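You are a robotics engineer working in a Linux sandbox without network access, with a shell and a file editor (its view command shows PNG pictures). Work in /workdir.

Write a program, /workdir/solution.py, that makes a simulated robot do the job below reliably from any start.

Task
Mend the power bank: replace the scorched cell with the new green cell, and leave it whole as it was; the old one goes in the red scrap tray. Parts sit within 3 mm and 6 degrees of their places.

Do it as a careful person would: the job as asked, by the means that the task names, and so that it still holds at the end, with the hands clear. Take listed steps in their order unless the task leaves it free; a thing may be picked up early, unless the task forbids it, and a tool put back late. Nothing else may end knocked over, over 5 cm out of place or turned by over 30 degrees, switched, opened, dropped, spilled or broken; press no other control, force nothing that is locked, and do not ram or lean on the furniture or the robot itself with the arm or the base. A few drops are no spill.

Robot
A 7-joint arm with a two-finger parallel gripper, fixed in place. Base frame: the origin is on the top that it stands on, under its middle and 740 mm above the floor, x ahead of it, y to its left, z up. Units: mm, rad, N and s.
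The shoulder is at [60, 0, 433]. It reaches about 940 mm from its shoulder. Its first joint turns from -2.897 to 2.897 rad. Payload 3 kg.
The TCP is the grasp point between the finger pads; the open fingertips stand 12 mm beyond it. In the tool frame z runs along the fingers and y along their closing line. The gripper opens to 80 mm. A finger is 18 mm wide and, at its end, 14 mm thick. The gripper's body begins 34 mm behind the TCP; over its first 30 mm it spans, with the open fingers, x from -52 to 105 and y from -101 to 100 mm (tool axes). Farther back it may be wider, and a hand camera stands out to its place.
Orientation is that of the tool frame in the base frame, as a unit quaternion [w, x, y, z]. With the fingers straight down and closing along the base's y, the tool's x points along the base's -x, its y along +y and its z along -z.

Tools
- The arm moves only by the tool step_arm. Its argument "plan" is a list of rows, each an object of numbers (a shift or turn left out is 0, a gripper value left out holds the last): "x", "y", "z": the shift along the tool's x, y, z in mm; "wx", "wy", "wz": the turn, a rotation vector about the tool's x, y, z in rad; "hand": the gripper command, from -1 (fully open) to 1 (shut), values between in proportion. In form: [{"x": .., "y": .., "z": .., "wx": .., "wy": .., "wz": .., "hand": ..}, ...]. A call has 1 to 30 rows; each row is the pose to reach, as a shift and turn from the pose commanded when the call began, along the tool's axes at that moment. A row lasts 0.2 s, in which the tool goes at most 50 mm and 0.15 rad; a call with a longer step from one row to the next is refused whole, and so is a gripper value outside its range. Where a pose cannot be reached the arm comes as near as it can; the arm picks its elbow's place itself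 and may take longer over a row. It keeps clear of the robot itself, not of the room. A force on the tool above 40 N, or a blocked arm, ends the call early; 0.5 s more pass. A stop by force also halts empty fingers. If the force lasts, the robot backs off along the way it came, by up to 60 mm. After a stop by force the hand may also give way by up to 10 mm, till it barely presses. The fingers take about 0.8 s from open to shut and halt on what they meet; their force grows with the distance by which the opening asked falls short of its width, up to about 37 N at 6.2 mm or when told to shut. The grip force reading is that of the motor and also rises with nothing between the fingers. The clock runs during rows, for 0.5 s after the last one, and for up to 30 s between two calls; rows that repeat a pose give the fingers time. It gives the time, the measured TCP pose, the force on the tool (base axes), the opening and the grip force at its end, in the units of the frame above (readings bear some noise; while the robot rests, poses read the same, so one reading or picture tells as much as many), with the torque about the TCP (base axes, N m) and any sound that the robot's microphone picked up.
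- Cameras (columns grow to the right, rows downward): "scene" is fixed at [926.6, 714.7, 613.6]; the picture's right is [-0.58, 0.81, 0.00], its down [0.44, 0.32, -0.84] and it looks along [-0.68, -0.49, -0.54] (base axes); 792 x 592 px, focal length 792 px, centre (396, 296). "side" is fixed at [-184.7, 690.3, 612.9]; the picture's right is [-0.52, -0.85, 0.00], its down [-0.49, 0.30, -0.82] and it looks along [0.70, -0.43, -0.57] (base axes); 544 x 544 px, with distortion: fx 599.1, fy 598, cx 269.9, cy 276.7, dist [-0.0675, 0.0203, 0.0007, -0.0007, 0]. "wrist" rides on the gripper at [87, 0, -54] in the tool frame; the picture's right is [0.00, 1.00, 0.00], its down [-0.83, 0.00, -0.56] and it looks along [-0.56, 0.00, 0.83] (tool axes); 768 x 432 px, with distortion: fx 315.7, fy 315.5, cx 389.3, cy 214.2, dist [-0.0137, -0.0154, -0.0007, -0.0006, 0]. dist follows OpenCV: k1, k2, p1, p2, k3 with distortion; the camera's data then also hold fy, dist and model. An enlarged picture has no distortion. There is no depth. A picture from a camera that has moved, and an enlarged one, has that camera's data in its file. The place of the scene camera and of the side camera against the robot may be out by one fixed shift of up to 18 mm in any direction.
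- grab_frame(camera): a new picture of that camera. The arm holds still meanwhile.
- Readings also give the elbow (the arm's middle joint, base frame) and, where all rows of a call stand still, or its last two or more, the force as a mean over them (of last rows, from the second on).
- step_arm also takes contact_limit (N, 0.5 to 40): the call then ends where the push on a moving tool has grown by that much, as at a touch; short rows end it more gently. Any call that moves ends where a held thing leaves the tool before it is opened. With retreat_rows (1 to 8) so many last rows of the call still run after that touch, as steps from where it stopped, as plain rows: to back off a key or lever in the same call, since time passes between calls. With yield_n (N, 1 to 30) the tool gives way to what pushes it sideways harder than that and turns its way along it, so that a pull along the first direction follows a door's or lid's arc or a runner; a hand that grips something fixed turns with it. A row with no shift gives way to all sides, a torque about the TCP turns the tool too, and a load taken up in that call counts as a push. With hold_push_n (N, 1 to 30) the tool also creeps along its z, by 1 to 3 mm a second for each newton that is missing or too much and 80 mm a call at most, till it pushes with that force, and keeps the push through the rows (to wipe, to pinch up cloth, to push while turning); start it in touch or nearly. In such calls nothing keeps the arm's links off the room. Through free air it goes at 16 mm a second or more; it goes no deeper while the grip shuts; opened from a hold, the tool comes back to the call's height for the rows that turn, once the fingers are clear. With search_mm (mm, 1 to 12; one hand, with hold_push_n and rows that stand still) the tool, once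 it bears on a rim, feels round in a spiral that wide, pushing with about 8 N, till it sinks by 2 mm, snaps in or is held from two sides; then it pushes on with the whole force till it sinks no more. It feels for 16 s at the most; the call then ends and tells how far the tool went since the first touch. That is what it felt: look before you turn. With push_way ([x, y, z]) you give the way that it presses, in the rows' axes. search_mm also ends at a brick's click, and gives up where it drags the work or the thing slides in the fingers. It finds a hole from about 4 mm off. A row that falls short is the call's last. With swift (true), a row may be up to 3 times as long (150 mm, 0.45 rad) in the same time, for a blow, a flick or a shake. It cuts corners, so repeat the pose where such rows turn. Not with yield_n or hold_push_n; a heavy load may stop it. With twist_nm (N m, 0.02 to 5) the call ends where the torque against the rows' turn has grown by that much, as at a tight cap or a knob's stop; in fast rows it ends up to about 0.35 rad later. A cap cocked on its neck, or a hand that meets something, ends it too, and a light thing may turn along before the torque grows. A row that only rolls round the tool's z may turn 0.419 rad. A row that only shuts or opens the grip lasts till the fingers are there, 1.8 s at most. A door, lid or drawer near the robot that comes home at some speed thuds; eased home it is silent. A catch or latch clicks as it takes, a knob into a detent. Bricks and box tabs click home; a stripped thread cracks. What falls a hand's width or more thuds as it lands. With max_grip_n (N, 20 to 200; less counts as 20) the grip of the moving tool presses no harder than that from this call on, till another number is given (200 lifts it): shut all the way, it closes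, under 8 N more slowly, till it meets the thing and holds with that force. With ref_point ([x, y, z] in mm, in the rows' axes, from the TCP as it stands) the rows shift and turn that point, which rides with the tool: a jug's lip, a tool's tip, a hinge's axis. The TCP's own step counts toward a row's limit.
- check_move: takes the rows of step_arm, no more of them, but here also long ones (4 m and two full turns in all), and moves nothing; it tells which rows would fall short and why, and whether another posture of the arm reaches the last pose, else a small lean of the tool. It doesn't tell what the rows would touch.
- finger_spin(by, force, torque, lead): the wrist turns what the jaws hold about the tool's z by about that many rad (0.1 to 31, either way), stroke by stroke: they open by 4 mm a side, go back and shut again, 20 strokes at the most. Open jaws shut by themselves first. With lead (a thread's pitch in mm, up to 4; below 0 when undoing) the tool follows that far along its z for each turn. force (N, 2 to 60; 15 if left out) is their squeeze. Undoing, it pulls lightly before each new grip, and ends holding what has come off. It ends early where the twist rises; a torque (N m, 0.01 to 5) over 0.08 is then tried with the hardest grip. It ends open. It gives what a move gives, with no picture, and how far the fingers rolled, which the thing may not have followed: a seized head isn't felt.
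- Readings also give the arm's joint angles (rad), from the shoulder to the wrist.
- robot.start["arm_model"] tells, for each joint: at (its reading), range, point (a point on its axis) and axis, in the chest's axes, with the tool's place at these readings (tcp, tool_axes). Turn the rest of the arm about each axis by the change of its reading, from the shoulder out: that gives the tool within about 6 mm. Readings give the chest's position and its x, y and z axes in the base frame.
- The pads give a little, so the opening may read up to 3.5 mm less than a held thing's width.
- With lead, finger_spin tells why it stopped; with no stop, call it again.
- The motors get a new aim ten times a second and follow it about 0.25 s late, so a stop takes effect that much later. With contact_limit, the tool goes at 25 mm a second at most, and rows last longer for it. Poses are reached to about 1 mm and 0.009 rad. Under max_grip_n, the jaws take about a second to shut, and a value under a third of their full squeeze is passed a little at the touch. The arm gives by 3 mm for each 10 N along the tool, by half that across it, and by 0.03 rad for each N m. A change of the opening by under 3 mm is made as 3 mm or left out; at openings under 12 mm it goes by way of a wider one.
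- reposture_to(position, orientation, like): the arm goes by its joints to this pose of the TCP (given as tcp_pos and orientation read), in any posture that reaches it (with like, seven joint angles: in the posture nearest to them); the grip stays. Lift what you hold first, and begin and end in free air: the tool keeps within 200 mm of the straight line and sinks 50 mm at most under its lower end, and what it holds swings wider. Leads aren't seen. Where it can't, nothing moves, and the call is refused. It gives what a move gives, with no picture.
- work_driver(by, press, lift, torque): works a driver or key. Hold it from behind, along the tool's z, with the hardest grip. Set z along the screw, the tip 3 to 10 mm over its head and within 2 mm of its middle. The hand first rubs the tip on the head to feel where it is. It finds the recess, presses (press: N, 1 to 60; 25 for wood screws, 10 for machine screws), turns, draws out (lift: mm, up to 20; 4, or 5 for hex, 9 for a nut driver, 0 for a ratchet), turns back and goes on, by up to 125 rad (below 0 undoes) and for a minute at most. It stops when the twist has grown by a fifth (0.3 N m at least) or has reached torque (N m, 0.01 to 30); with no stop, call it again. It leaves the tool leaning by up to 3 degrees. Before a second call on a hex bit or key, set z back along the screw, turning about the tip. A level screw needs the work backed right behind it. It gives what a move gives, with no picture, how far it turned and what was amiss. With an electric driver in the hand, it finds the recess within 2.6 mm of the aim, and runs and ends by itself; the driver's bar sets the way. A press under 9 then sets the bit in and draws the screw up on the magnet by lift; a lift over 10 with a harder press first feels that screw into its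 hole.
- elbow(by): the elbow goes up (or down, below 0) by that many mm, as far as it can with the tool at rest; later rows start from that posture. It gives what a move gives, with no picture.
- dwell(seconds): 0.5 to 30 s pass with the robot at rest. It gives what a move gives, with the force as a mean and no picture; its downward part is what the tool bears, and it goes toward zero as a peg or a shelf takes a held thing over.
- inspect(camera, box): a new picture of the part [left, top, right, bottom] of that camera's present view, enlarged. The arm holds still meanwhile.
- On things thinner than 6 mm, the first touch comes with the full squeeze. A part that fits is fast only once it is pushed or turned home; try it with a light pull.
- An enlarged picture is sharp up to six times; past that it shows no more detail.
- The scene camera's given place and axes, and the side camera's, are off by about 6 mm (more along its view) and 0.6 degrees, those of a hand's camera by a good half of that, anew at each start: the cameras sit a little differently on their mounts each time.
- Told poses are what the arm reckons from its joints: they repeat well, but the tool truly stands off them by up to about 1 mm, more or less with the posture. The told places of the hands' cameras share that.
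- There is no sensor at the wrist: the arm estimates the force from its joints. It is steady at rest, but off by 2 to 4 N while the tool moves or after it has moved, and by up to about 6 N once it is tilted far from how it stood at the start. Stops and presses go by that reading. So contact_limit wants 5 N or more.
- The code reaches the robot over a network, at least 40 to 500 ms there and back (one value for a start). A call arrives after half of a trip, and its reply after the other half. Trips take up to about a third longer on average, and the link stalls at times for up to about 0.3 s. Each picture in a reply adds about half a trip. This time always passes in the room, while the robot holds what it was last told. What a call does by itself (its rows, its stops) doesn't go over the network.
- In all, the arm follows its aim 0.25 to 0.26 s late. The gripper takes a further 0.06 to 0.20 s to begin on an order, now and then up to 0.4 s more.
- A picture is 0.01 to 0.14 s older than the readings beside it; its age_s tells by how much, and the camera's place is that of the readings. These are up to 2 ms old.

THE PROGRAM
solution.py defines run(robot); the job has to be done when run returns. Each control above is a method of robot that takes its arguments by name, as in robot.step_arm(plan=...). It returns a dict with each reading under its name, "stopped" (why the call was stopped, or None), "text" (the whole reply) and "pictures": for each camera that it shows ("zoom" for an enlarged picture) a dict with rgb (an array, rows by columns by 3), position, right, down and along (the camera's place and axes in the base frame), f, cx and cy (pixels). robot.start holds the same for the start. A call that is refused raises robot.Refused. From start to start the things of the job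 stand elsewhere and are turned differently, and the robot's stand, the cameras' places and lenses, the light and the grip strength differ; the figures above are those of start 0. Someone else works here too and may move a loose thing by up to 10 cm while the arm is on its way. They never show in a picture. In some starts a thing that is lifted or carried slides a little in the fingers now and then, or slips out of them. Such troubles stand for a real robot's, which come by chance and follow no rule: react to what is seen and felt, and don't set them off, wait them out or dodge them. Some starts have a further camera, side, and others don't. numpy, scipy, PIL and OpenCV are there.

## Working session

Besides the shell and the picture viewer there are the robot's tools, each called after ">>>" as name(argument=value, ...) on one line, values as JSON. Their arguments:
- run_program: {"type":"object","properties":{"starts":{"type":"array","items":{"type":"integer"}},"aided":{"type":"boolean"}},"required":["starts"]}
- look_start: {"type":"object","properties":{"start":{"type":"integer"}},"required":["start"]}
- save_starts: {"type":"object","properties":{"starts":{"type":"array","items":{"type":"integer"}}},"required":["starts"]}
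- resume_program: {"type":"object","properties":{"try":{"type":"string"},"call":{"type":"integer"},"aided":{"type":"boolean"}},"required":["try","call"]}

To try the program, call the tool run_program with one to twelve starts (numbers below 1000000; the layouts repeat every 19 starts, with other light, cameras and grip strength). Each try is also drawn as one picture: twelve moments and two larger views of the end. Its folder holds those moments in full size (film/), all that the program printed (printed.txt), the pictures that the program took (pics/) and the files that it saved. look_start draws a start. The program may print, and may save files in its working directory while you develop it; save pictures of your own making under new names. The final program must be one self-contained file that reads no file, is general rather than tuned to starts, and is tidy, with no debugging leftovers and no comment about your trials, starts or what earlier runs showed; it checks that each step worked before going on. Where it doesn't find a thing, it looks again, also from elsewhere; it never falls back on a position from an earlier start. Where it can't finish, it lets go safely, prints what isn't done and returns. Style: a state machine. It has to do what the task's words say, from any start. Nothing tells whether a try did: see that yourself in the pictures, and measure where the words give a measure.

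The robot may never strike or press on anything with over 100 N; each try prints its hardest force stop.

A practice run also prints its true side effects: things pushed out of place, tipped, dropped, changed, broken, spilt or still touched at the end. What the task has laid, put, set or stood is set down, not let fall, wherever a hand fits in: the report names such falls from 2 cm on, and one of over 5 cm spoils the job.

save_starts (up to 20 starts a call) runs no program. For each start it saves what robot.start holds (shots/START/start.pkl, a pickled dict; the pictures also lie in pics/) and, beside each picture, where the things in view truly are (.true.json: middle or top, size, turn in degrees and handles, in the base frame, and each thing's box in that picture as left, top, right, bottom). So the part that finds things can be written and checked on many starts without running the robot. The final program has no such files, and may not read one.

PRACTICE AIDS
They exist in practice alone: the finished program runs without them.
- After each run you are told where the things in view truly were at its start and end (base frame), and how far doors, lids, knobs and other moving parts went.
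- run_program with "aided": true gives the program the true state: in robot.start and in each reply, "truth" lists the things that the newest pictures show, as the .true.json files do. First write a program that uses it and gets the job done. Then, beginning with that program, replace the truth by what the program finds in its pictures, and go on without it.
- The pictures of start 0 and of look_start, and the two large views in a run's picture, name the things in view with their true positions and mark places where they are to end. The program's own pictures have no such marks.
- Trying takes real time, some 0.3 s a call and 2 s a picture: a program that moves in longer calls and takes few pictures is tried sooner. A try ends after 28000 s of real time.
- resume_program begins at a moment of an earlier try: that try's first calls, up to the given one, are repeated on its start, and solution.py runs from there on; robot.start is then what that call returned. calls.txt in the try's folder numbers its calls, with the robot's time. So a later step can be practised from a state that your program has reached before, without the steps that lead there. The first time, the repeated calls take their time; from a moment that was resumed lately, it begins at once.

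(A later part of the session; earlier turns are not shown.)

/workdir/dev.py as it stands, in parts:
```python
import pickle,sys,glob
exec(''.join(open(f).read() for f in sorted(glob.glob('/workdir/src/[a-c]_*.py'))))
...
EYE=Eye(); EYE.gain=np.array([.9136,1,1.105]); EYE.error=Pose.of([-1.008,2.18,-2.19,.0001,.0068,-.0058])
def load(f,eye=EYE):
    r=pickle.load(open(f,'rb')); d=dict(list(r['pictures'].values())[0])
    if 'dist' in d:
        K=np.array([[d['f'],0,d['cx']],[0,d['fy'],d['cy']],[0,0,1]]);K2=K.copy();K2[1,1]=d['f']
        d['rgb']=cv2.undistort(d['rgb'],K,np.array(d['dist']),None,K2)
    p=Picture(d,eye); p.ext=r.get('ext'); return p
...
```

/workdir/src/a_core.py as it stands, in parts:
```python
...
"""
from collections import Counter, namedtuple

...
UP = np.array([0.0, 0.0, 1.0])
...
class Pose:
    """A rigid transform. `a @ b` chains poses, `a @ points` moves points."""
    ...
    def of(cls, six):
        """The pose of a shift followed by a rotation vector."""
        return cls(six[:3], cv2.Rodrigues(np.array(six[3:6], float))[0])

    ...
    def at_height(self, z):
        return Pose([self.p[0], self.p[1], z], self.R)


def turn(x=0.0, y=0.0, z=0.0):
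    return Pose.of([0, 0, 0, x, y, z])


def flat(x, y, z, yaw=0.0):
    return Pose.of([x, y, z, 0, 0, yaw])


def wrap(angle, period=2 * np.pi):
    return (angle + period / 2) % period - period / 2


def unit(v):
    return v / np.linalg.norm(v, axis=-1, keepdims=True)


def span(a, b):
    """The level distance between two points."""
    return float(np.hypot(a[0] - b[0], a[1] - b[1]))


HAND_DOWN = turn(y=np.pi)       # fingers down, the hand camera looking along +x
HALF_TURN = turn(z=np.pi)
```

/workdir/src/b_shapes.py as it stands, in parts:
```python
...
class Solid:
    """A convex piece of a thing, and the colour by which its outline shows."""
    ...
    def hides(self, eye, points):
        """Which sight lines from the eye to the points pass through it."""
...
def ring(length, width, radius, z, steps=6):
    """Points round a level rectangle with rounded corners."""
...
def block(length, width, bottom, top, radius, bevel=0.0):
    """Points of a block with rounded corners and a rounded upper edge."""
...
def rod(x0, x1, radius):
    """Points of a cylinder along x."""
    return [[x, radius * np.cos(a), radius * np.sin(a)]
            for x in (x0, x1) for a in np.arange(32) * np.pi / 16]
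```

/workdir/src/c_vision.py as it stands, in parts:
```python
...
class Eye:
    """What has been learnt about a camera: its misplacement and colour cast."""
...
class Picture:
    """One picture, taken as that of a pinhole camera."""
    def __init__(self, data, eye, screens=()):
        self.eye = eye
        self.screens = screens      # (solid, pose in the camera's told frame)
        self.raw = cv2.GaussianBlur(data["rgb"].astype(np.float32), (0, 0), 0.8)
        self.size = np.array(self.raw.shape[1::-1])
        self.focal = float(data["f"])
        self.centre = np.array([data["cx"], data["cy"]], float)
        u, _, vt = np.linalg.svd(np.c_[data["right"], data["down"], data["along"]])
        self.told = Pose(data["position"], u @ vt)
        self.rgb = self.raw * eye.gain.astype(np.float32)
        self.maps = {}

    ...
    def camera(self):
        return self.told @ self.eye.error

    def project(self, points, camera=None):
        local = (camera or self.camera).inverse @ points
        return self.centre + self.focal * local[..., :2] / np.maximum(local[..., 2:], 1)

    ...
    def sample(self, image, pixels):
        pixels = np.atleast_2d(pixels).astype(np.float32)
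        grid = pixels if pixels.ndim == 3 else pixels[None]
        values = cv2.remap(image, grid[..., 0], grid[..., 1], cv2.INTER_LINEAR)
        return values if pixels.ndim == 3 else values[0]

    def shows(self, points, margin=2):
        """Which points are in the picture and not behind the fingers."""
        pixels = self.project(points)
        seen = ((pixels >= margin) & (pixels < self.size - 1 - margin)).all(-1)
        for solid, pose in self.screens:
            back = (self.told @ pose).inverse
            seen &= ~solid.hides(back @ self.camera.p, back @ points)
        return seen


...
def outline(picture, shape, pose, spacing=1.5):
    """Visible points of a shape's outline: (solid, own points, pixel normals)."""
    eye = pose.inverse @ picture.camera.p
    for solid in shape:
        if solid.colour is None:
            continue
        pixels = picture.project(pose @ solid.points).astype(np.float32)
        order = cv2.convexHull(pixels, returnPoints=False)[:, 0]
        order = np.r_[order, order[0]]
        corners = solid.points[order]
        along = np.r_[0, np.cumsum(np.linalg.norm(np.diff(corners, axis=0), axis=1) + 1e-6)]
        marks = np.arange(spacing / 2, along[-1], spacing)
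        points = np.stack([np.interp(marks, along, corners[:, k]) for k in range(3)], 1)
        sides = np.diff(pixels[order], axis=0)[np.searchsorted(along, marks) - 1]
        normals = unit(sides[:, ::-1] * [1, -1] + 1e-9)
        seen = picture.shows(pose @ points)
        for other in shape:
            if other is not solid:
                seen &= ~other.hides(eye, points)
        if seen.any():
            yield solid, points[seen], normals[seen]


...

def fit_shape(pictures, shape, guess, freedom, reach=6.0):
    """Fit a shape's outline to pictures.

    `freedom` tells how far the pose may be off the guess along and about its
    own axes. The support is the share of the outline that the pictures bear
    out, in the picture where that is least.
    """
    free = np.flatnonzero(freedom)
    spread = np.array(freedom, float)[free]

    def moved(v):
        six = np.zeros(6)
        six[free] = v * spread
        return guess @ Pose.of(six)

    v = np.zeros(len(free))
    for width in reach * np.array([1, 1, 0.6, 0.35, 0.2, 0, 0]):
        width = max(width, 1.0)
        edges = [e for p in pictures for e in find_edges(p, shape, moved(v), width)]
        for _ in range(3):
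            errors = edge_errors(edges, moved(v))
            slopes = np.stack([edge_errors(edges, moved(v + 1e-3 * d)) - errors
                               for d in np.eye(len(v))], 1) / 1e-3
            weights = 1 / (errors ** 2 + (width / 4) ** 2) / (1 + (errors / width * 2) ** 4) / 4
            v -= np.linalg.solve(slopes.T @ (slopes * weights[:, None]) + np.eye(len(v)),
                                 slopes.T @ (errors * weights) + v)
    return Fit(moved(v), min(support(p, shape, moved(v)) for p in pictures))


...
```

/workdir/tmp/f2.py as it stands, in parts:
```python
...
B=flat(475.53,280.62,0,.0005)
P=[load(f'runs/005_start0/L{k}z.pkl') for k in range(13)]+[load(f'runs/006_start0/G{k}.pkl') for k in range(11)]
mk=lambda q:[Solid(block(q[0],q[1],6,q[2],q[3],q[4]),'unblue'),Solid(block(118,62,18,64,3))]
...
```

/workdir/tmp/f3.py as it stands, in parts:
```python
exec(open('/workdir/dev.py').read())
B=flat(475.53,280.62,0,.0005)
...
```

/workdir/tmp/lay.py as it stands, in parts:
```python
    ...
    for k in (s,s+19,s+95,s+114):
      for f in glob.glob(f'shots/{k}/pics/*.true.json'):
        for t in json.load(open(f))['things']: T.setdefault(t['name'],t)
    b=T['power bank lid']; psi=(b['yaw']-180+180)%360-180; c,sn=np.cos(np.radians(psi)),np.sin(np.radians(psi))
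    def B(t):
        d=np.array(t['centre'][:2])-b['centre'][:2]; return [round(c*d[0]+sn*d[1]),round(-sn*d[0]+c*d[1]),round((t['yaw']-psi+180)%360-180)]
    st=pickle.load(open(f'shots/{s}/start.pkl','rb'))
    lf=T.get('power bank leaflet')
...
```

```bash
cd /workdir
cat >> src/b_shapes.py <<'E'


def cell_shape(colour):
    return [Solid(rod(-21.6, 31.7, 9.2), colour), Solid(rod(-31.7, -21.6, 9.35), "red")]


class Part:
    """A movable thing: its shape, and where it was last seen."""

    def __init__(self, name, shape, width=0.0):
        self.name = name
        self.shape = shape
        self.width = width              # between the fingers
        self.points = np.concatenate([solid.points for solid in shape])
        self.low, self.high = self.points.min(0), self.points.max(0)
        self.pose = None
        self.view = None                # the picture that the pose was taken from

    def resting(self, pose, level):
        """The pose shifted up or down till the part stands on the level."""
        return pose + UP * (level - (pose @ self.points)[:, 2].min())


# The lid and the strap have their origin in the middle of their top, a cell in
# its middle with the red plus end toward -x, the tray in the middle of its foot.
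LID = [Solid(block(114.2, 59.35, -27.1, 0, 4.0, 2.6), "white")]
STRAP = [Solid(block(16.2, 48.6, -5.8, 0, 2.2, 0.6), "orange"),
         Solid(ring(10, 10, 5, -5.8, 9) + ring(10, 10, 5, -15.8, 9), "orange")]
TRAY = [Solid(ring(115.3, 70.5, 8.6, 24.3) + ring(112, 67, 5, 0), "red")]
MAT = 6.0                               # top of the blue board, in the bank frame
VISE = [Solid(block(159.7, 89.8, MAT, 20.1, 5.9), "unblue"),
        Solid(block(118, 63, 21, 64, 3)), Solid(block(146, 40, 21, 35, 1))]
LID_HOME = Pose([0, 0, 63.0])
STRAP_HOME = Pose([31.3, 0, 59.7])
SEATS = [Pose([16.0, side * 15.5, 44.3]) for side in (1, -1)]
CHARGE_DOTS = np.array([[-37.8, y, 0] for y in (-9, -3, 3, 9)])
CLOSED_BANK = [VISE[0], Solid(LID_HOME @ LID[0].points, "white"),
               Solid(block(115, 60, 21, 35.5, 3)), VISE[2]]
E
python3 - <<'E'
import re
s=open('/workdir/src/c_vision.py').read()
s=s.replace('''    def shows(self, points, margin=2):
        """Which points are in the picture and not behind the fingers."""
        pixels = self.project(points)
        seen = ((pixels >= margin) & (pixels < self.size - 1 - margin)).all(-1)
        for solid, pose in self.screens:
            back = (self.told @ pose).inverse
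            seen &= ~solid.hides(back @ self.camera.p, back @ points)
        return seen
''','''    def shows(self, points, own=()):
        """Which points are in the picture, and not behind the hand or its load."""
        pixels = self.project(points)
        seen = ((pixels >= 2) & (pixels < self.size - 3)).all(-1)
        for solid, pose in self.screens:
            if solid not in own:
                back = pose.inverse
                seen &= ~solid.hides(back @ self.camera.p, back @ points)
        return seen
''').replace("# (solid, pose in the camera's told frame)","# solids in the way, each with its pose").replace("seen = picture.shows(pose @ points)","seen = picture.shows(pose @ points, shape)")
s=s.replace('''def fit_shape(pictures, shape, guess, freedom, reach=6.0):
    """Fit a shape's outline to pictures.

    `freedom` tells how far the pose may be off the guess along and about its
    own axes. The support is the share of the outline that the pictures bear
    out, in the picture where that is least.
    """
    free = np.flatnonzero(freedom)
    spread = np.array(freedom, float)[free]

    def moved(v):
        six = np.zeros(6)
        six[free] = v * spread
        return guess @ Pose.of(six)
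''','''def fit_shape(pictures, shape, guess, freedom, reach=6.0):
    """Fit a shape's outline to pictures.

    `freedom` tells how far the pose may be off the guess along and about its
    own axes; six more numbers do the same for the camera's error, which is then
    fitted along with it. The support is the share of the outline that is borne
    out, in the picture where that is least.
    """
    free = np.flatnonzero(freedom)
    spread = np.array(freedom, float)[free]
    eye = pictures[0].eye
    error = eye.error

    def moved(v):
        change = np.zeros(12)
        change[free] = v * spread
        eye.error = error @ Pose.of(change[6:])
        return guess @ Pose.of(change[:6])
''')
s+='''

class Plan:
    """A picture redrawn as seen from straight above, for things at one level."""

    def __init__(self, picture, frame, half_size, level, pitch):
        self.picture, self.frame, self.level, self.pitch = picture, frame, level, pitch
        self.corner = -np.array(half_size, float)
        xs, ys = np.meshgrid(*(np.arange(-half, half, pitch) for half in half_size))
        self.points = frame.at_height(level) @ np.dstack([xs, ys, 0 * xs])
        self.pixels = picture.project(self.points)
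        self.valid = ((self.pixels >= 0) & (self.pixels <= picture.size - 1)).all(2)
        self.valid &= (picture.camera.inverse @ self.points)[..., 2] > 20

    def colour(self, name):
        return self.picture.sample(self.picture.colour(name), self.pixels) * self.valid

    def stamp(self, points, radius):
        """The footprint of level points, as a mask round the origin."""
        mask = np.zeros((2 * radius + 1, 2 * radius + 1), np.uint8)
        hull = cv2.convexHull(np.round((points[:, :2] / self.pitch + radius) * 8).astype(np.int32))
        return cv2.fillConvexPoly(mask, hull, 1, shift=3).astype(np.float32)

    def spot(self, shape, allowed=True, count=3):
        """Likely level poses of a shape as (score, pose), the best first."""
        solids = [solid for solid in shape if solid.colour]
        rim = max(2, int(round(8 / self.pitch)))
        extent = max(np.hypot(*solid.points[:, :2].T).max() for solid in solids)
        radius = int(extent / self.pitch) + rim + 1
        maps = {solid.colour: self.colour(solid.colour) for solid in solids}
        disc = cv2.getStructuringElement(cv2.MORPH_ELLIPSE, (2 * rim + 1, 2 * rim + 1))
        yaws = np.arange(0, np.pi * len(maps), np.pi / 18)
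        scores = []
        for yaw in yaws:
            score = 0
            for name, image in maps.items():
                body = np.max([self.stamp(turn(z=yaw) @ solid.points, radius)
                               for solid in solids if solid.colour == name], 0)
                border = cv2.dilate(body, disc) - body
                weight = 1 if name == solids[0].colour else 0.25
                score += weight * cv2.filter2D(image, -1, body / body.sum() - border / border.sum(),
                                               borderType=cv2.BORDER_CONSTANT)
            scores.append(score)
        best, which = np.max(scores, 0) * allowed, np.argmax(scores, 0)
        found = []
        for _ in range(count):
            peak = np.unravel_index(np.argmax(best), best.shape)
            if best[peak] < 0.25:
                break
            pose = flat(*self.points[peak], self.frame.yaw + yaws[which[peak]])
            found.append((float(best[peak]), pose))
            best[np.linalg.norm(self.points - self.points[peak], axis=2) < 0.45 * extent] = 0
        return found


def spot_closed_bank(picture):
    """Rough poses of white lids that have the blue board all round them."""
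    plan = Plan(picture, flat(300, 0, 0), (650, 850), LID_HOME.p[2] - 8, 4.0)
    blue = (plan.colour("blue") > 0.4).astype(np.float32)
    surround = np.zeros((71, 71), np.float32)
    cv2.circle(surround, (35, 35), 29, 1.0, 10)
    allowed = cv2.filter2D(blue, -1, surround / surround.sum()) > 0.45
    return [pose.at_height(LID_HOME.p[2]) for _, pose in plan.spot(LID, allowed)]
'''
open('/workdir/src/c_vision.py','w').write(s)
E
cat > tmp/f4.py <<'E'
exec(open('/workdir/dev.py').read())
import time,json
for sub in (range(13),[0,2,4,6,8,10,12],[1,3,5,7,9,11],[0,3,5,7,10],[0,5,8,9,11,12]):
    eye=Eye(); eye.gain=EYE.gain
    P=[load(f'runs/005_start0/L{k}z.pkl',eye) for k in sub]
    t=time.time()
    f=fit_shape(P,CLOSED_BANK,flat(478,278,0,.02),[5,5,3,0,0,.05,4,4,4,.01,.01,.01],8)
    f=fit_shape(P,CLOSED_BANK,f.pose,[5,5,3,0,0,.05,4,4,4,.01,.01,.01],2)
    print(f.pose.six*[1,1,1,1e3,1e3,1e3],eye.error.six*[1,1,1,1e3,1e3,1e3],round(f.support,2),round(time.time()-t,1))
bad=0
for d in sorted(glob.glob('shots/*'),key=lambda s:int(s.split('/')[1])):
    st=pickle.load(open(d+'/start.pkl','rb')); T=None
    for f in glob.glob(d+'/pics/*.true.json'):
        for t in json.load(open(f))['things']:
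            if t['name']=='power bank lid': T=t
    o=[]
    for cam in ('scene','side','wrist'):
        if cam in st['pictures']:
            c=spot_closed_bank(Picture(st['pictures'][cam],Eye()))
            o.append(cam[:2]+str([int(span(p.p,T['centre'])) for p in c]))
    print(d[6:],*o,end=' | ')
E
python3 tmp/f4.py
```

```text
[475.554 280.538   0.192   0.      0.     -3.916] [-0.805  2.527 -1.769  1.587  5.305 -1.366] 0.95 1.7
[475.466 280.482   0.441   0.      0.     -4.823] [-0.594  2.784 -2.04   2.38   4.3   -0.494] 0.95 0.8
[475.608 280.579   0.111   0.      0.     -2.757] [-0.865  2.503 -1.642  1.625  5.582 -2.906] 0.96 0.8
[475.596 280.411   0.199   0.      0.    -12.685] [-0.333  2.309 -1.638  0.673  2.558  6.562] 0.98 0.7
[475.482 280.519  -0.345   0.      0.     -4.435] [-0.758  2.232 -1.222  1.752  5.313 -0.863] 0.98 0.7
0 sc[32, 6, 41] si[16, 15] wr[11] | 1 sc[13, 19] si[11, 35, 38] wr[5, 37, 33] | 2 sc[21] si[23, 51] wr[53, 23] | 3 sc[16, 45, 18] si[14, 26, 39] wr[7, 37] | 4 sc[19, 28, 46] si[16, 48, 37] wr[] | 5 sc[19, 47, 33] si[10] wr[2, 33, 31] | 6 sc[16, 41, 25] si[12, 23, 31] wr[7, 29, 39] | 7 sc[13] si[18, 17, 47] wr[] | 8 sc[33, 10, 57] si[16, 19] wr[7, 25, 39] | 9 sc[23, 10, 51] si[14, 45] wr[3, 29, 35] | 10 sc[9, 33, 29] si[18, 25] wr[7, 33, 39] | 11 sc[12, 21] si[14, 23] wr[3, 25, 32] | 12 sc[14, 19, 44] si[7, 29, 26] wr[9, 23] | 13 sc[27, 37] si[25, 16] wr[] | 14 sc[24, 44, 8] si[3, 31, 31] wr[8, 25, 37] | 15 sc[14, 41] si[] wr[28, 30] | 16 sc[19, 37] si[18, 47, 25] wr[5, 32, 30] | 17 sc[15] si[15, 21] wr[46, 45] | 18 sc[11, 44, 27] si[32, 61, 16] wr[3, 34, 34] | 19 sc[21, 52, 11] si[23, 48] wr[2, 29] | 20 sc[21, 21, 37] si[] wr[5, 25, 37] | 21 sc[15, 17] si[3] wr[9, 39, 25] | 22 sc[16] si[5, 25, 39] wr[6] | 23 sc[17, 15] si[13, 41, 21] wr[5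] | 24 sc[20] si[13] wr[24, 34] | 25 sc[12, 35, 25] si[18, 31, 40] wr[9, 25, 39] | 26 sc[13, 32, 30] si[12] wr[5] | 27 sc[20, 43] si[15, 25, 41] wr[11, 27] | 28 sc[19, 48] si[9, 25] wr[11, 21, 43] | 29 sc[18, 22] si[10] wr[3, 33] | 30 sc[16, 38, 43] si[9, 21, 39] wr[16, 21, 47] | 31 sc[12, 40, 30] si[14, 19, 43] wr[33, 26, 53] | 32 sc[23, 18, 54] si[14, 18, 30] wr[9, 25, 39] | 33 sc[5, 47, 29] si[16] wr[] | 34 sc[6] si[14, 32] wr[2, 33, 31] | 35 sc[32, 5] si[] wr[] | 36 sc[28, 39, 21] si[7, 31, 25] wr[] | 37 sc[46] si[] wr[7] | 38 sc[20, 37, 32] si[12, 41, 34] wr[3, 29, 35] | 101 sc[18, 54, 25] si[19, 25] wr[3, 29, 35] | 102 sc[13, 38] si[20, 48, 16] wr[10, 18, 41] | 103 sc[13] si[26] wr[9, 23] | 104 sc[12, 26] si[19, 50, 18] wr[12, 21, 39] | 105 sc[3, 42, 30] si[] wr[2, 33, 31] | 106 sc[23, 34, 44] si[18, 31, 45] wr[3, 35, 29] | 107 sc[17, 26, 51] si[15] wr[2, 31, 33] | 108 sc[24, 39, 25] si[16] wr[5, 33] | 109 sc[13, 44, 21] si[25, 51, 20] wr[] | 110 sc[18, 38] si[6] wr[7, 25] | 111 sc[8, 33, 40] si[11, 21, 41] wr[] | 112 sc[10] si[23, 59] wr[5, 26, 29] | 113 sc[5] si[14] wr[18] | 114 sc[23, 17, 36] si[13] wr[3, 29] | 115 sc[9, 51, 21] si[31, 11, 57] wr[1, 31, 31] | 116 sc[33, 16] si[7] wr[41, 9] | 117 sc[27] si[2] wr[6] | 119 sc[10, 30, 43] si[29] wr[] | 120 sc[12, 21, 51] si[15, 18, 44] wr[19] | 
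```

```bash
cd /workdir && grep -h -o "\['[^]]*\]" runs/0*/printed.txt | sed 's/[0-9.]\+/N/g' | sort | uniq -c | sort -rn | head -20; ls runs/008_start0/pics | head; cat runs/008_start0/pics/$(ls runs/008_start0/pics | grep 'zoom.json' | head -1); head -5 runs/008_start0/calls.txt | cut -c1-300
```

```text
     22 ['stops so far: N, the hardest at N N']
      7 ['stopped in row N: the force on the tool changed by as much as was asked; the commanded pos']
      4 ['mean force: [N, -N, N]
      3 ['stopped in row N: the force on the tool changed by as much as was asked; the commanded po']
      3 ['mean force: [-N, -N, N]
      2 ['mean force: [N, N, N]
      2 ['mean force: [N, -N, -N]
      2 ['heard: snap']
      2 ['heard: pop']
      1 ['stops so far: N, the hardest at N N', 'stopped in row N: the force on the tool passed its limit at N N (the readings are from af']
      1 ['out of reach, approached as far as the arm can: row N (row N: the arm is stretched; short ']
      1 ['mean force: [N, N, -N]
      1 ['mean force: [-N, N, N]
      1 ['heard: snap', 'stopped in row N: the force on the tool changed by as much as was asked; the commanded pos']
      1 ['heard: pop', 'stops so far: N, the hardest at N N']
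157_wrist.json
157_wrist.png
160_wrist.json
160_wrist.png
161_zoom.json
161_zoom.png
164_wrist.json
164_wrist.png
166_zoom.json
166_zoom.png
{"position": [306.1, 241.0, 170.5], "right": [-0.0015, 1.0, -0.004], "down": [0.9951, 0.002, 0.0989], "along": [0.0989, -0.0038, -0.9951], "f": 624.4, "cx": 384.0, "cy": 217.5, "age_s": 0.017}1 2.9 s step_arm
2 4.6 s step_arm
3 4.8 s grab_frame
4 6.6 s step_arm
5 6.8 s grab_frame
```

```bash
cd /workdir && cat > src/d_arm.py <<'E'


# ------------------------------------------------------------------------ arm

SHOULDER = np.array([60.0, 0.0])
FINGERTIP = 12.0                        # beyond the TCP
WIDE_OPEN = 80.0


class Setback(Exception):
    """A step went wrong; the program looks again and tries anew."""


def heading(pose):
    """The level direction in which the hand camera looks."""
    return np.arctan2(-pose.R[1, 0], -pose.R[0, 0])


def polar(pose):
    """Distance and bearing from the shoulder, and the last joint's rough turn."""
    x, y = pose.p[:2] - SHOULDER
    bearing = np.arctan2(y, x)
    return np.array([np.hypot(x, y), bearing, wrap(heading(pose) - bearing - np.pi / 4)])


def leg(start, end, stride, swing):
    """Poses from start to end, round the shoulder and within the wrist's range."""
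    a, b = polar(start), polar(end)
    spin = (b - a)[1:].sum()
    lean = (Pose(R=start.R).inverse @ turn(z=-spin) @ Pose(R=end.R)).six[3:]
    length = np.linalg.norm([b[0] - a[0], (b[1] - a[1]) * max(a[0], b[0]), end.p[2] - start.p[2]])
    count = int(np.ceil(max(length / stride, (abs(spin) + np.linalg.norm(lean)) / swing, 1)))
    poses = []
    for t in np.arange(1, count + 1) / count:
        radius, bearing, _ = a + t * (b - a)
        xy = SHOULDER + radius * np.array([np.cos(bearing), np.sin(bearing)])
        R = turn(z=t * spin).R @ start.R @ turn(*(t * lean)).R
        poses.append(Pose([*xy, start.p[2] + t * (end.p[2] - start.p[2])], R))
    return poses


def finger_points(opening, side):
    """Points on one finger, in the tool frame."""
    return np.array([[x * min(9, 17 - z), side * (opening / 2 + t * (14 + 0.4 * max(-z, 0))), z]
                     for z in (FINGERTIP, 8, 3, -3, -10, -18, -26, -34)
                     for x in (-1, 0, 1) for t in (0, 0.5, 1)])


HAND_BODY = np.array(
    [[x, y, -34] for x in np.linspace(-52, 105, 9) for y in np.linspace(-102, 102, 11)]
    + [[x, y, z] for x in (-52, 25, 105) for y in (-102, 0, 102) for z in (-70, -105)]
    + [[80 * np.cos(a), 80 * np.sin(a), z] for a in np.arange(8) * np.pi / 4 for z in (-170, -260)])


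class Arm:
    """Moves the arm to absolute poses, and takes the hand camera's pictures."""

    def __init__(self, robot):
        self.robot = robot
        self.reading = robot.start
        self.aim = self.pose            # the commanded pose, which rows start from
        self.opening = float(robot.start["grip_width"])
        self.eye = Eye()
        self.lens = Picture(robot.start["pictures"]["wrist"], self.eye)
        self.mount = self.pose.inverse @ self.lens.told
        self.offset = np.zeros(3)       # the true grasp point, in the tool frame
        self.load = None                # the part in the fingers
        self.hold = None                # its pose in the tool frame
        self.heard = set()

    @property
    def pose(self):
        quaternion = np.roll(self.reading["orientation"], -1)
        return Pose(self.reading["tcp_pos"], Rotation.from_quat(quaternion).as_matrix())

    @property
    def width(self):
        return float(self.reading["grip_width"])

    def rows(self, poses):
        back = self.aim.inverse
        return [dict(zip(("x", "y", "z", "wx", "wy", "wz"), map(float, (back @ pose).six)))
                for pose in poses]

    def send(self, plan, **options):
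        self.reading = self.robot.step_arm(plan=plan, **options)
        self.heard.update(word for line in self.reading["text"].splitlines()
                          if line.startswith("heard") for word in re.findall(r"\w+", line))

    def step(self, poses, **options):
        """Run one call of rows. Tells whether it ended at a touch."""
        self.send(self.rows(poses), **options)
        stopped, pose = self.reading["stopped"], self.pose
        miss = (poses[-1].inverse @ pose).six
        if stopped or "out of reach" in self.reading["text"]:
            self.aim = pose
        elif np.linalg.norm(miss[:3]) > 1.5 or np.linalg.norm(miss[3:]) > 0.015:
            self.aim = poses[-1] if options else pose
        else:
            self.aim = poses[-1] @ Pose.of(0.3 * miss)
        if self.load and abs(self.width - self.load.width) > 6:
            part, self.load = self.load, None
            part.pose, part.view = pose @ self.hold, None
            raise Setback(f"the {part.name} has left the fingers")
        if stopped and "contact_limit" not in options:
            raise Setback(f"the arm was stopped: {stopped}")
        if "out of reach" in self.reading["text"] and np.linalg.norm(miss[:3]) > 3:
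            raise Setback("a pose is out of reach")
        return bool(stopped)

    def follow(self, *waypoints):
        """Go through free air, more gently with a load."""
        stride, swing = (25, 0.1) if self.load else (42, 0.14)
        poses = [self.aim]
        for waypoint in waypoints:
            poses += leg(poses[-1], waypoint, stride, swing) + [waypoint]
        for first in range(1, len(poses), 21):
            self.step(poses[first:first + 21])

    def can_follow(self, waypoints):
        poses = [self.aim]
        for waypoint in waypoints:
            poses += leg(poses[-1], waypoint, 150, 0.6)
        try:
            reply = self.robot.check_move(plan=self.rows(poses[1:]))
        except self.robot.Refused:
            return False
        return "short" not in reply["text"]

    def feel(self, shift, force, stride=1.5):
        """Move straight by the shift till a touch. Tells whether there was one."""
        count = int(min(np.ceil(np.linalg.norm(shift) / stride), 30))
        poses = [self.aim + np.multiply(shift, k / count) for k in range(1, count + 1)]
        return self.step(poses, contact_limit=force)

    def settle(self, goal, tolerance=0.3):
        """Go to a nearby pose, and correct what the readings show to be off."""
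        self.follow(goal)
        for _ in range(4):
            miss = goal.p - self.pose.p
            if np.abs(miss).max() <= tolerance:
                return
            self.step([self.aim + miss * 0.9])

    def jaws(self, opening):
        if abs(opening - self.opening) > 0.1:
            self.send([{"hand": float(1 - 2 * opening / WIDE_OPEN)}])
            self.opening = opening

    def release(self, opening):
        part, self.load = self.load, None
        part.pose, part.view = self.pose @ self.hold, None
        self.jaws(opening)

    def look(self, points=None):
        """A picture of the hand camera, enlarged round the points if given."""
        size = self.lens.size
        low, high = np.zeros(2), size
        if points is not None:
            pixels = self.lens.project(points, self.pose @ self.mount @ self.eye.error)
            low, high = np.clip(pixels.min(0), 0, size), np.clip(pixels.max(0), 0, size)
        half = size * np.clip(((high - low + 12) / size).max(), 1 / 5, 1) / 2
        middle = np.clip((low + high) / 2, half, size - half)
        box = [int(round(edge)) for edge in (*(middle - half), *(middle + half))]
        data = self.robot.inspect(camera="wrist", box=box)["pictures"]["zoom"]
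        hand = self.pose @ Pose(self.offset)
        screens = [(Solid(finger_points(self.width + 1, side)), hand) for side in (1, -1)]
        if self.load:
            screens += [(solid, self.pose @ self.hold) for solid in self.load.shape]
        return Picture(data, self.eye, screens)

    def vantage(self, target, distance, yaw, pitch):
        """The tool pose from which the hand camera looks straight at the target."""
        tool = turn(z=yaw) @ HAND_DOWN @ turn(y=pitch)
        camera = tool @ self.mount
        return tool + (target - distance * camera.R[:, 2] - camera.p)
E
sed -i 's/^from collections import Counter, namedtuple/import re\nfrom collections import Counter, namedtuple/; /^from scipy.optimize/d' src/a_core.py
sed -i 's/^import pickle,sys,glob/import pickle,sys,glob,json\nfrom scipy.optimize import least_squares/; s/\[a-c\]_/[a-y]_/' dev.py
cat > src/e_bench.py <<'E'


# ------------------------------------------------------------------ the bench

Box = namedtuple("Box", "frame low high")
Grip = namedtuple("Grip", "pose width opening final")   # final: fit for assembly

BOARD = Box(Pose(), (-260, -165, 0), (260, 135, MAT))
FIXTURES = (
    [Box(Pose([x, y, 0]), (-4, -14, 0), (4, 14, 15)) for x in (-192, -148.5) for y in (9.5, -46.5, -102.5)]
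    + [Box(Pose([165.5, y, 0]), (-6, -6, 0), (6, 6, 18)) for y in (-96, -63)])
LEAFLET_ZONE = Box(Pose([0, -172, 0]) @ turn(x=0.38), (-340, -300, -50), (340, 0, 300))
VISE_BOXES = [Box(Pose(), (-80, -45, 0), (80, 45, 20)), Box(Pose(), (-73, -18, 0), (73, 18, 34)),
              Box(Pose(), (-57, -30, 0), (57, 30, 50)), Box(Pose(), (-17, -25, 0), (49, 25, 54))]
TRAY_WALLS = [Box(Pose(), (x0, y0, 0), (x1, y1, 26)) for x0, x1, y0, y1 in
              [(-58, -53, -35, 35), (53, 58, -35, 35), (-58, 58, -35, -31), (-58, 58, 31, 35)]]
TRAY_FLOOR = 4.0
TRAVEL_FLOOR = 40.0                     # above whatever may lie on the board


def placed(boxes, pose):
    return [box._replace(frame=pose @ box.frame) for box in boxes]


def clearance(points, boxes):
    """The least distance of the points from the boxes, negative inside one."""
    least = np.inf
    for box in boxes:
        local = box.frame.inverse @ points
        outside = np.maximum(box.low - local, local - box.high)
        distance = np.linalg.norm(np.maximum(outside, 0), axis=1) + np.minimum(outside.max(1), 0)
        least = min(least, distance.min())
    return least


def box_points(low, high, spacing=10.0):
    axes = [np.linspace(a, b, int((b - a) / spacing) + 2) for a, b in zip(low, high)]
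    return np.stack(np.meshgrid(*axes), -1).reshape(-1, 3)


def both_fingers(opening):
    return np.r_[finger_points(opening, 1), finger_points(opening, -1)]


def rolled_up(pose, up=UP):
    """The pose turned about its own x till its z is nearest to `up`."""
    y = unit(np.cross(up, pose.R[:, 0]))
    return Pose(pose.p, np.c_[pose.R[:, 0], y, np.cross(pose.R[:, 0], y)])


def either_way(pose, width, opening, final=True):
    """A grip from above at the pose, with the camera toward either end."""
    return [Grip(pose @ HAND_DOWN @ way, width, opening, final) for way in (Pose(), HALF_TURN)]


LID_GRIPS = either_way(Pose([0, 0, -10]), 58.6, 74)
STRAP_GRIPS = either_way(Pose([0, 0, 4.3]), 47.0, 60)

# A finger is thicker than the gap between the cells, so in the bank a cell is
# held with the hand leaning outward and the tips just past the cell's middle.
CELL_RADIUS = 9.2
CELL_WIDTH = 17.0
BAY_LEAN = np.radians(22)
BAY_OPENING = 22.5
BAY_DEPTH = 2.7
BAY_GRIP_X = -4.0                       # between the clips and the strap's post
LOOSE_DEPTH = 5.0


def bay_grips(side):
    return either_way(turn(x=-side * BAY_LEAN) @ Pose([BAY_GRIP_X, 0, FINGERTIP - BAY_DEPTH]),
                      CELL_WIDTH, BAY_OPENING)


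def loose_cell_grips():
    """Grips of a lying cell, the best first. The last ones only serve to shift it."""
    grips = []
    for roll, opening in [(0, 32), (0, 25), (0.12, 25), (-0.12, 25), (0.21, 24), (-0.21, 24)]:
        depth = LOOSE_DEPTH - 12 * abs(roll)
        for x in (BAY_GRIP_X, 1, -9):
            grips += either_way(turn(x=roll) @ Pose([x, 0, FINGERTIP - depth]), CELL_WIDTH, opening)
    for pitch in (0, 0.35, -0.35):
        for x in (0, 11, -11, 20, -20):
            grips += either_way(Pose([x, 0, 0]) @ turn(y=pitch) @ Pose([0, 0, FINGERTIP - 4]),
                                CELL_WIDTH, 26, False)
        grips += either_way(turn(z=np.pi / 2) @ turn(y=pitch) @ Pose([0, 0, FINGERTIP - 5]),
                            64.0, 76, False)
    return grips


class Bench:
    """Where things are, and which ways and places are free."""

    def __init__(self, arm):
        self.arm = arm
        self.board = None
        self.bank = None
        self.lid = Part("lid", LID)
        self.strap = Part("strap", STRAP)
        self.old = Part("scorched cell", cell_shape("brown"))
        self.new = Part("new cell", cell_shape("green"))
        self.tray = Part("scrap tray", TRAY)

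    def obstacles(self, skip=None, bank=True):
        """Boxes round all that is known, but for the part to skip and the load."""
        if self.board is None:
            return []
        boxes = placed(FIXTURES + [LEAFLET_ZONE], self.board)
        if bank:
            boxes += placed(VISE_BOXES, self.bank)
        for part in (self.lid, self.strap, self.old, self.new, self.tray):
            if part.pose is not None and part not in (skip, self.arm.load):
                own = TRAY_WALLS if part is self.tray else [Box(Pose(), part.low, part.high)]
                boxes += placed(own, part.pose)
        return boxes

    def over_bank(self, part):
        """Whether any of the part lies on the vise."""
        outline = (self.bank.inverse @ part.pose) @ box_points(part.low, part.high)
        return clearance(outline * [1, 1, 0], VISE_BOXES[:1]) < 2

    def hand_points(self):
        points = [HAND_BODY, both_fingers(self.arm.width)]
        if self.arm.load:
            points.append(self.arm.hold @ box_points(self.arm.load.low, self.arm.load.high))
        return np.concatenate(points)

    def room_for_hand(self, tool, opening, boxes):
        """The least gap round the fingers and the hand at this tool pose."""
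        fingers = tool @ both_fingers(opening)
        above_mat = fingers[:, 2].min() - self.bank.p[2] - MAT
        return min(clearance(fingers, boxes), clearance(tool @ HAND_BODY, boxes), above_mat + 1)

    def route(self, goal, *then):
        """The lowest free way to the goal from which the arm can go on, or None."""
        if abs(polar(goal)[2]) > np.radians(155):
            return None
        start, hand, boxes = self.arm.aim, self.hand_points(), self.obstacles()
        checks = 0
        for height in np.arange(min(start.p[2], goal.p[2]), 420, 8):
            a = start.at_height(max(start.p[2], height))
            for b in (goal, goal.at_height(height))[:1 + (height > goal.p[2])]:
                swept = np.concatenate([pose @ hand for pose in [a] + leg(a, b, 15, 0.15)])
                if swept[:, 2].min() < TRAVEL_FLOOR or clearance(swept, boxes) < 7:
                    continue
                way = [a] * (height > start.p[2]) + [b] + [goal] * (b is not goal)
                if self.arm.can_follow(way + list(then)):
                    return way
                checks += 1
                if checks > 1:
                    return None
        return None

    def go(self, goal):
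        way = self.route(goal)
        if way is None:
            raise Setback("there is no free way")
        self.arm.follow(*way)

    def view(self, target, distance, yaw=None, pitch=0.5):
        """Bring the hand camera over the target, as near to the wish as it can be."""
        yaw = heading(self.arm.aim) if yaw is None else yaw
        hand, boxes, options = self.hand_points(), self.obstacles(), []
        for swing in np.arange(-5, 7) * np.pi / 6:
            for lean in (0, -0.25, 0.25, -0.5):
                for farther in (0, 50):
                    pose = self.arm.vantage(target, distance + farther, yaw + swing, pitch + lean)
                    radius, _, twist = polar(pose @ Pose([0, 0, -210]))
                    cost = abs(swing) + 4 * abs(lean) + farther / 40 + 3 * max(abs(twist) - 2.1, 0)
                    options.append((cost + max(290 - radius, 0) / 25, pose))
        for _, pose in sorted(options, key=lambda option: option[0])[:30]:
            points = pose @ hand
            if points[:, 2].min() > TRAVEL_FLOOR and clearance(points, boxes) > 15:
                way = self.route(pose)
                if way:
                    return self.arm.follow(*way)
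        raise Setback("there is no place to look from")

    def free_places(self, part, stance):
        """Poses in which the held part can be set down on the board, the best first.

        `stance` is the part's turn; only its yaw is changed.
        """
        boxes, hold = self.obstacles(), self.arm.hold.inverse
        if part is not self.new and self.new.pose is not None:
            boxes.append(Box(self.new.pose, (-50, -35, -9), (50, 35, 9)))
        stance = part.resting(Pose(R=stance.R), self.bank.p[2] + MAT)
        outline = box_points(part.low, part.high, 12)
        body = np.r_[outline, hold @ both_fingers(min(part.width + 14, WIDE_OPEN))]
        spots = [self.board @ [x, y, 0] for x in range(-220, 221, 15) for y in range(-125, 111, 15)]
        spots.sort(key=lambda spot: span(spot, self.bank.p) + 0.3 * span(spot, self.arm.aim.p))
        for gap in (25, 10):
            for yaw in (0, np.pi / 2, -np.pi / 2):
                for spot in spots:
                    pose = flat(spot[0], spot[1], 0, self.bank.yaw + yaw) @ stance
                    on_board = np.abs((self.board.inverse @ pose) @ outline - [0, -15, 0])[:, :2]
                    if ((on_board < [252, 142]).all() and polar(pose)[0] > 280
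                            and clearance(pose @ body, boxes) > gap
                            and clearance(pose @ hold @ HAND_BODY, boxes) > gap / 3):
                        yield pose
E
cat > src/f_job.py <<'E'


# -------------------------------------------------------------------- the job

HOVER = 45.0                            # the last look is from this far back
LOOSE = [8, 8, 4, 0.05, 0.1, 0.2]       # how unsure a spotted pose is
IN_HAND = [4, 1, 4, 0.03, 0.2, 0.03]    # how a part may shift in the fingers
CALIBRATION_VIEWS = [                   # wrist turn, pitch, sidestep, distance
    (-1.7, 0.5, 80, 190), (-0.9, 0.0, -80, 170), (0.0, 0.5, -100, 170), (0.0, -0.1, 90, 170),
    (1.0, 0.3, 0, 150), (1.8, 0.0, 60, 170), (1.8, 0.55, -70, 200)]


def apart(a, b):
    """The distance between two poses, and the angle between their x axes."""
    return np.linalg.norm(a.p - b.p), np.arccos(np.clip(a.R[:, 0] @ b.R[:, 0], -1, 1))


class Handling(Bench):
    """Finding, taking and setting down parts."""

    def is_cell(self, part):
        return part in (self.old, self.new)

    def freedom(self, part, spread):
        return np.multiply(spread, [1, 1, 1, not self.is_cell(part), 1, 1])

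    def surroundings(self, part, pose, margin):
        return pose @ box_points(part.low - [margin, margin, 0], part.high + [margin, margin, 0], 200)

    def candidates(self, picture, part, frame, half_size, pitch):
        """Fits of the part to one picture taken from above, the best first."""
        pose = part.resting(Pose(), self.bank.p[2] + MAT)
        plan = Plan(picture, frame, half_size, pose.p[2] + (part is self.tray) * 20, pitch)
        local = self.board.inverse @ plan.points
        allowed = (local[..., 1] > -185) & (local[..., 1] < 240) & (np.abs(local[..., 0]) < 380)
        fits = [fit_shape([picture], part.shape, guess.at_height(pose.p[2]),
                          self.freedom(part, LOOSE), 8)
                for _, guess in plan.spot(part.shape, allowed)]
        return sorted((fit for fit in fits if self.may_be(part, fit.pose)), key=lambda fit: -fit.support)

    def may_be(self, part, pose):
        """Rules out the sound cell of the bank, which looks like the new one."""
        if part is not self.new:
            return True
        return all(np.linalg.norm((self.bank @ seat).p - pose.p) > 12
                   for seat in SEATS if seat is not self.seat)

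    def study(self, part, guess):
        """Look closely at where the part should be. Tells whether it is there."""
        for _ in range(2):
            self.view(guess.p, 130 + part.high[0] + 30 * bool(self.arm.load))
            picture = self.arm.look(self.surroundings(part, guess, 30))
            fits = [fit_shape([picture], part.shape, guess, self.freedom(part, LOOSE))]
            if fits[0].support < 0.75 or not self.may_be(part, fits[0].pose):
                fits += self.candidates(picture, part, flat(*guess.p), (110, 110), 1.0)
            fits = [fit for fit in fits if fit.support > 0.5 and self.may_be(part, fit.pose)]
            if not fits:
                return False
            best = max(fits, key=lambda fit: fit.support).pose
            if span(best.p, guess.p) < 20:
                part.pose, part.view = best, picture
                return True
            guess = best
        return False

    def overviews(self):
        """Pictures of the whole board from one place after another."""
        for x, y, yaw in [(-120, 0, np.pi / 2), (120, 0, np.pi / 2), (-220, 40, 0),
                          (220, 40, np.pi), (0, 60, -np.pi / 2)]:
            self.view(self.board @ [x, y, MAT], 330, self.board.yaw + yaw)
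            yield self.arm.look()

    def find(self, part):
        """Find the part where it was, or else anywhere on and round the board."""
        if part.pose is not None and self.study(part, part.pose):
            return
        part.pose = None
        for picture in self.overviews():
            for fit in self.candidates(picture, part, self.board, (380, 240), 2.0):
                if fit.support > 0.3 and self.study(part, fit.pose):
                    return
        raise Setback(f"the {part.name} is not to be found")

    def confirm(self, part):
        """Check from where the hand is that the part has stayed, and refine its pose."""
        picture = self.arm.look(self.surroundings(part, part.pose, 12))
        pictures = [picture] + [part.view] * (part.view is not None)
        fit = fit_shape(pictures, part.shape, part.pose, self.freedom(part, [3, 3, 3, 0.1, 0.1, 0.1]), 4)
        if fit.support < 0.45:
            part.view = None
            raise Setback(f"the {part.name} is not where it was expected")
        part.pose, part.view = fit.pose, picture

    def track_bank(self):
        """Check from where the hand is that the vise has stayed, and refine its pose."""
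        fit = fit_shape([self.arm.look(self.bank @ VISE[0].points)], VISE, self.bank,
                        [2, 2, 0, 0, 0, 0.03], 5)
        if fit.support < 0.6:
            self.find_bank()
            raise Setback("the vise has been moved")
        self.bank = fit.pose

    def find_bank(self):
        for distance in (260, 360):
            self.view(self.bank.p, distance)
            picture = self.arm.look()
            plan = Plan(picture, self.bank, (200, 200), self.bank.p[2] + 20, 2.0)
            for _, guess in plan.spot(VISE):
                yaw = self.bank.yaw + wrap(guess.yaw - self.bank.yaw, np.pi)
                fit = fit_shape([picture], VISE, flat(*guess.p[:2], self.bank.p[2], yaw),
                                [8, 8, 0, 0, 0, 0.2], 10)
                if fit.support > 0.6:
                    for part in (self.lid, self.strap, self.old, self.new):
                        if part.pose is not None and self.over_bank(part):
                            part.pose, part.view = fit.pose @ self.bank.inverse @ part.pose, None
                    self.bank = fit.pose
                    return

    def measure_hold(self):
        """See how the part sits in the fingers. Gives how far it has shifted."""
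        arm, part = self.arm, self.arm.load
        guess = arm.pose @ arm.hold
        picture = arm.look(self.surroundings(part, guess, 5))
        lengthwise = abs(arm.hold.R[0, 0]) > 0.5
        spread = IN_HAND if lengthwise else [1, 4, 4, 0, 0.03, 0.03]
        fit = fit_shape([picture], part.shape, guess, self.freedom(part, spread), 4)
        for pitch in (0, 0.25, -0.25):
            if fit.support < 0.7:
                start = arm.pose @ turn(y=pitch) @ arm.hold
                other = fit_shape([picture], part.shape, start, self.freedom(part, spread), 10)
                fit = max(fit, other, key=lambda fit: fit.support)
        if fit.support < 0.4:
            raise Setback(f"the {part.name} can't be made out in the fingers")
        before, arm.hold = arm.hold, arm.pose.inverse @ fit.pose
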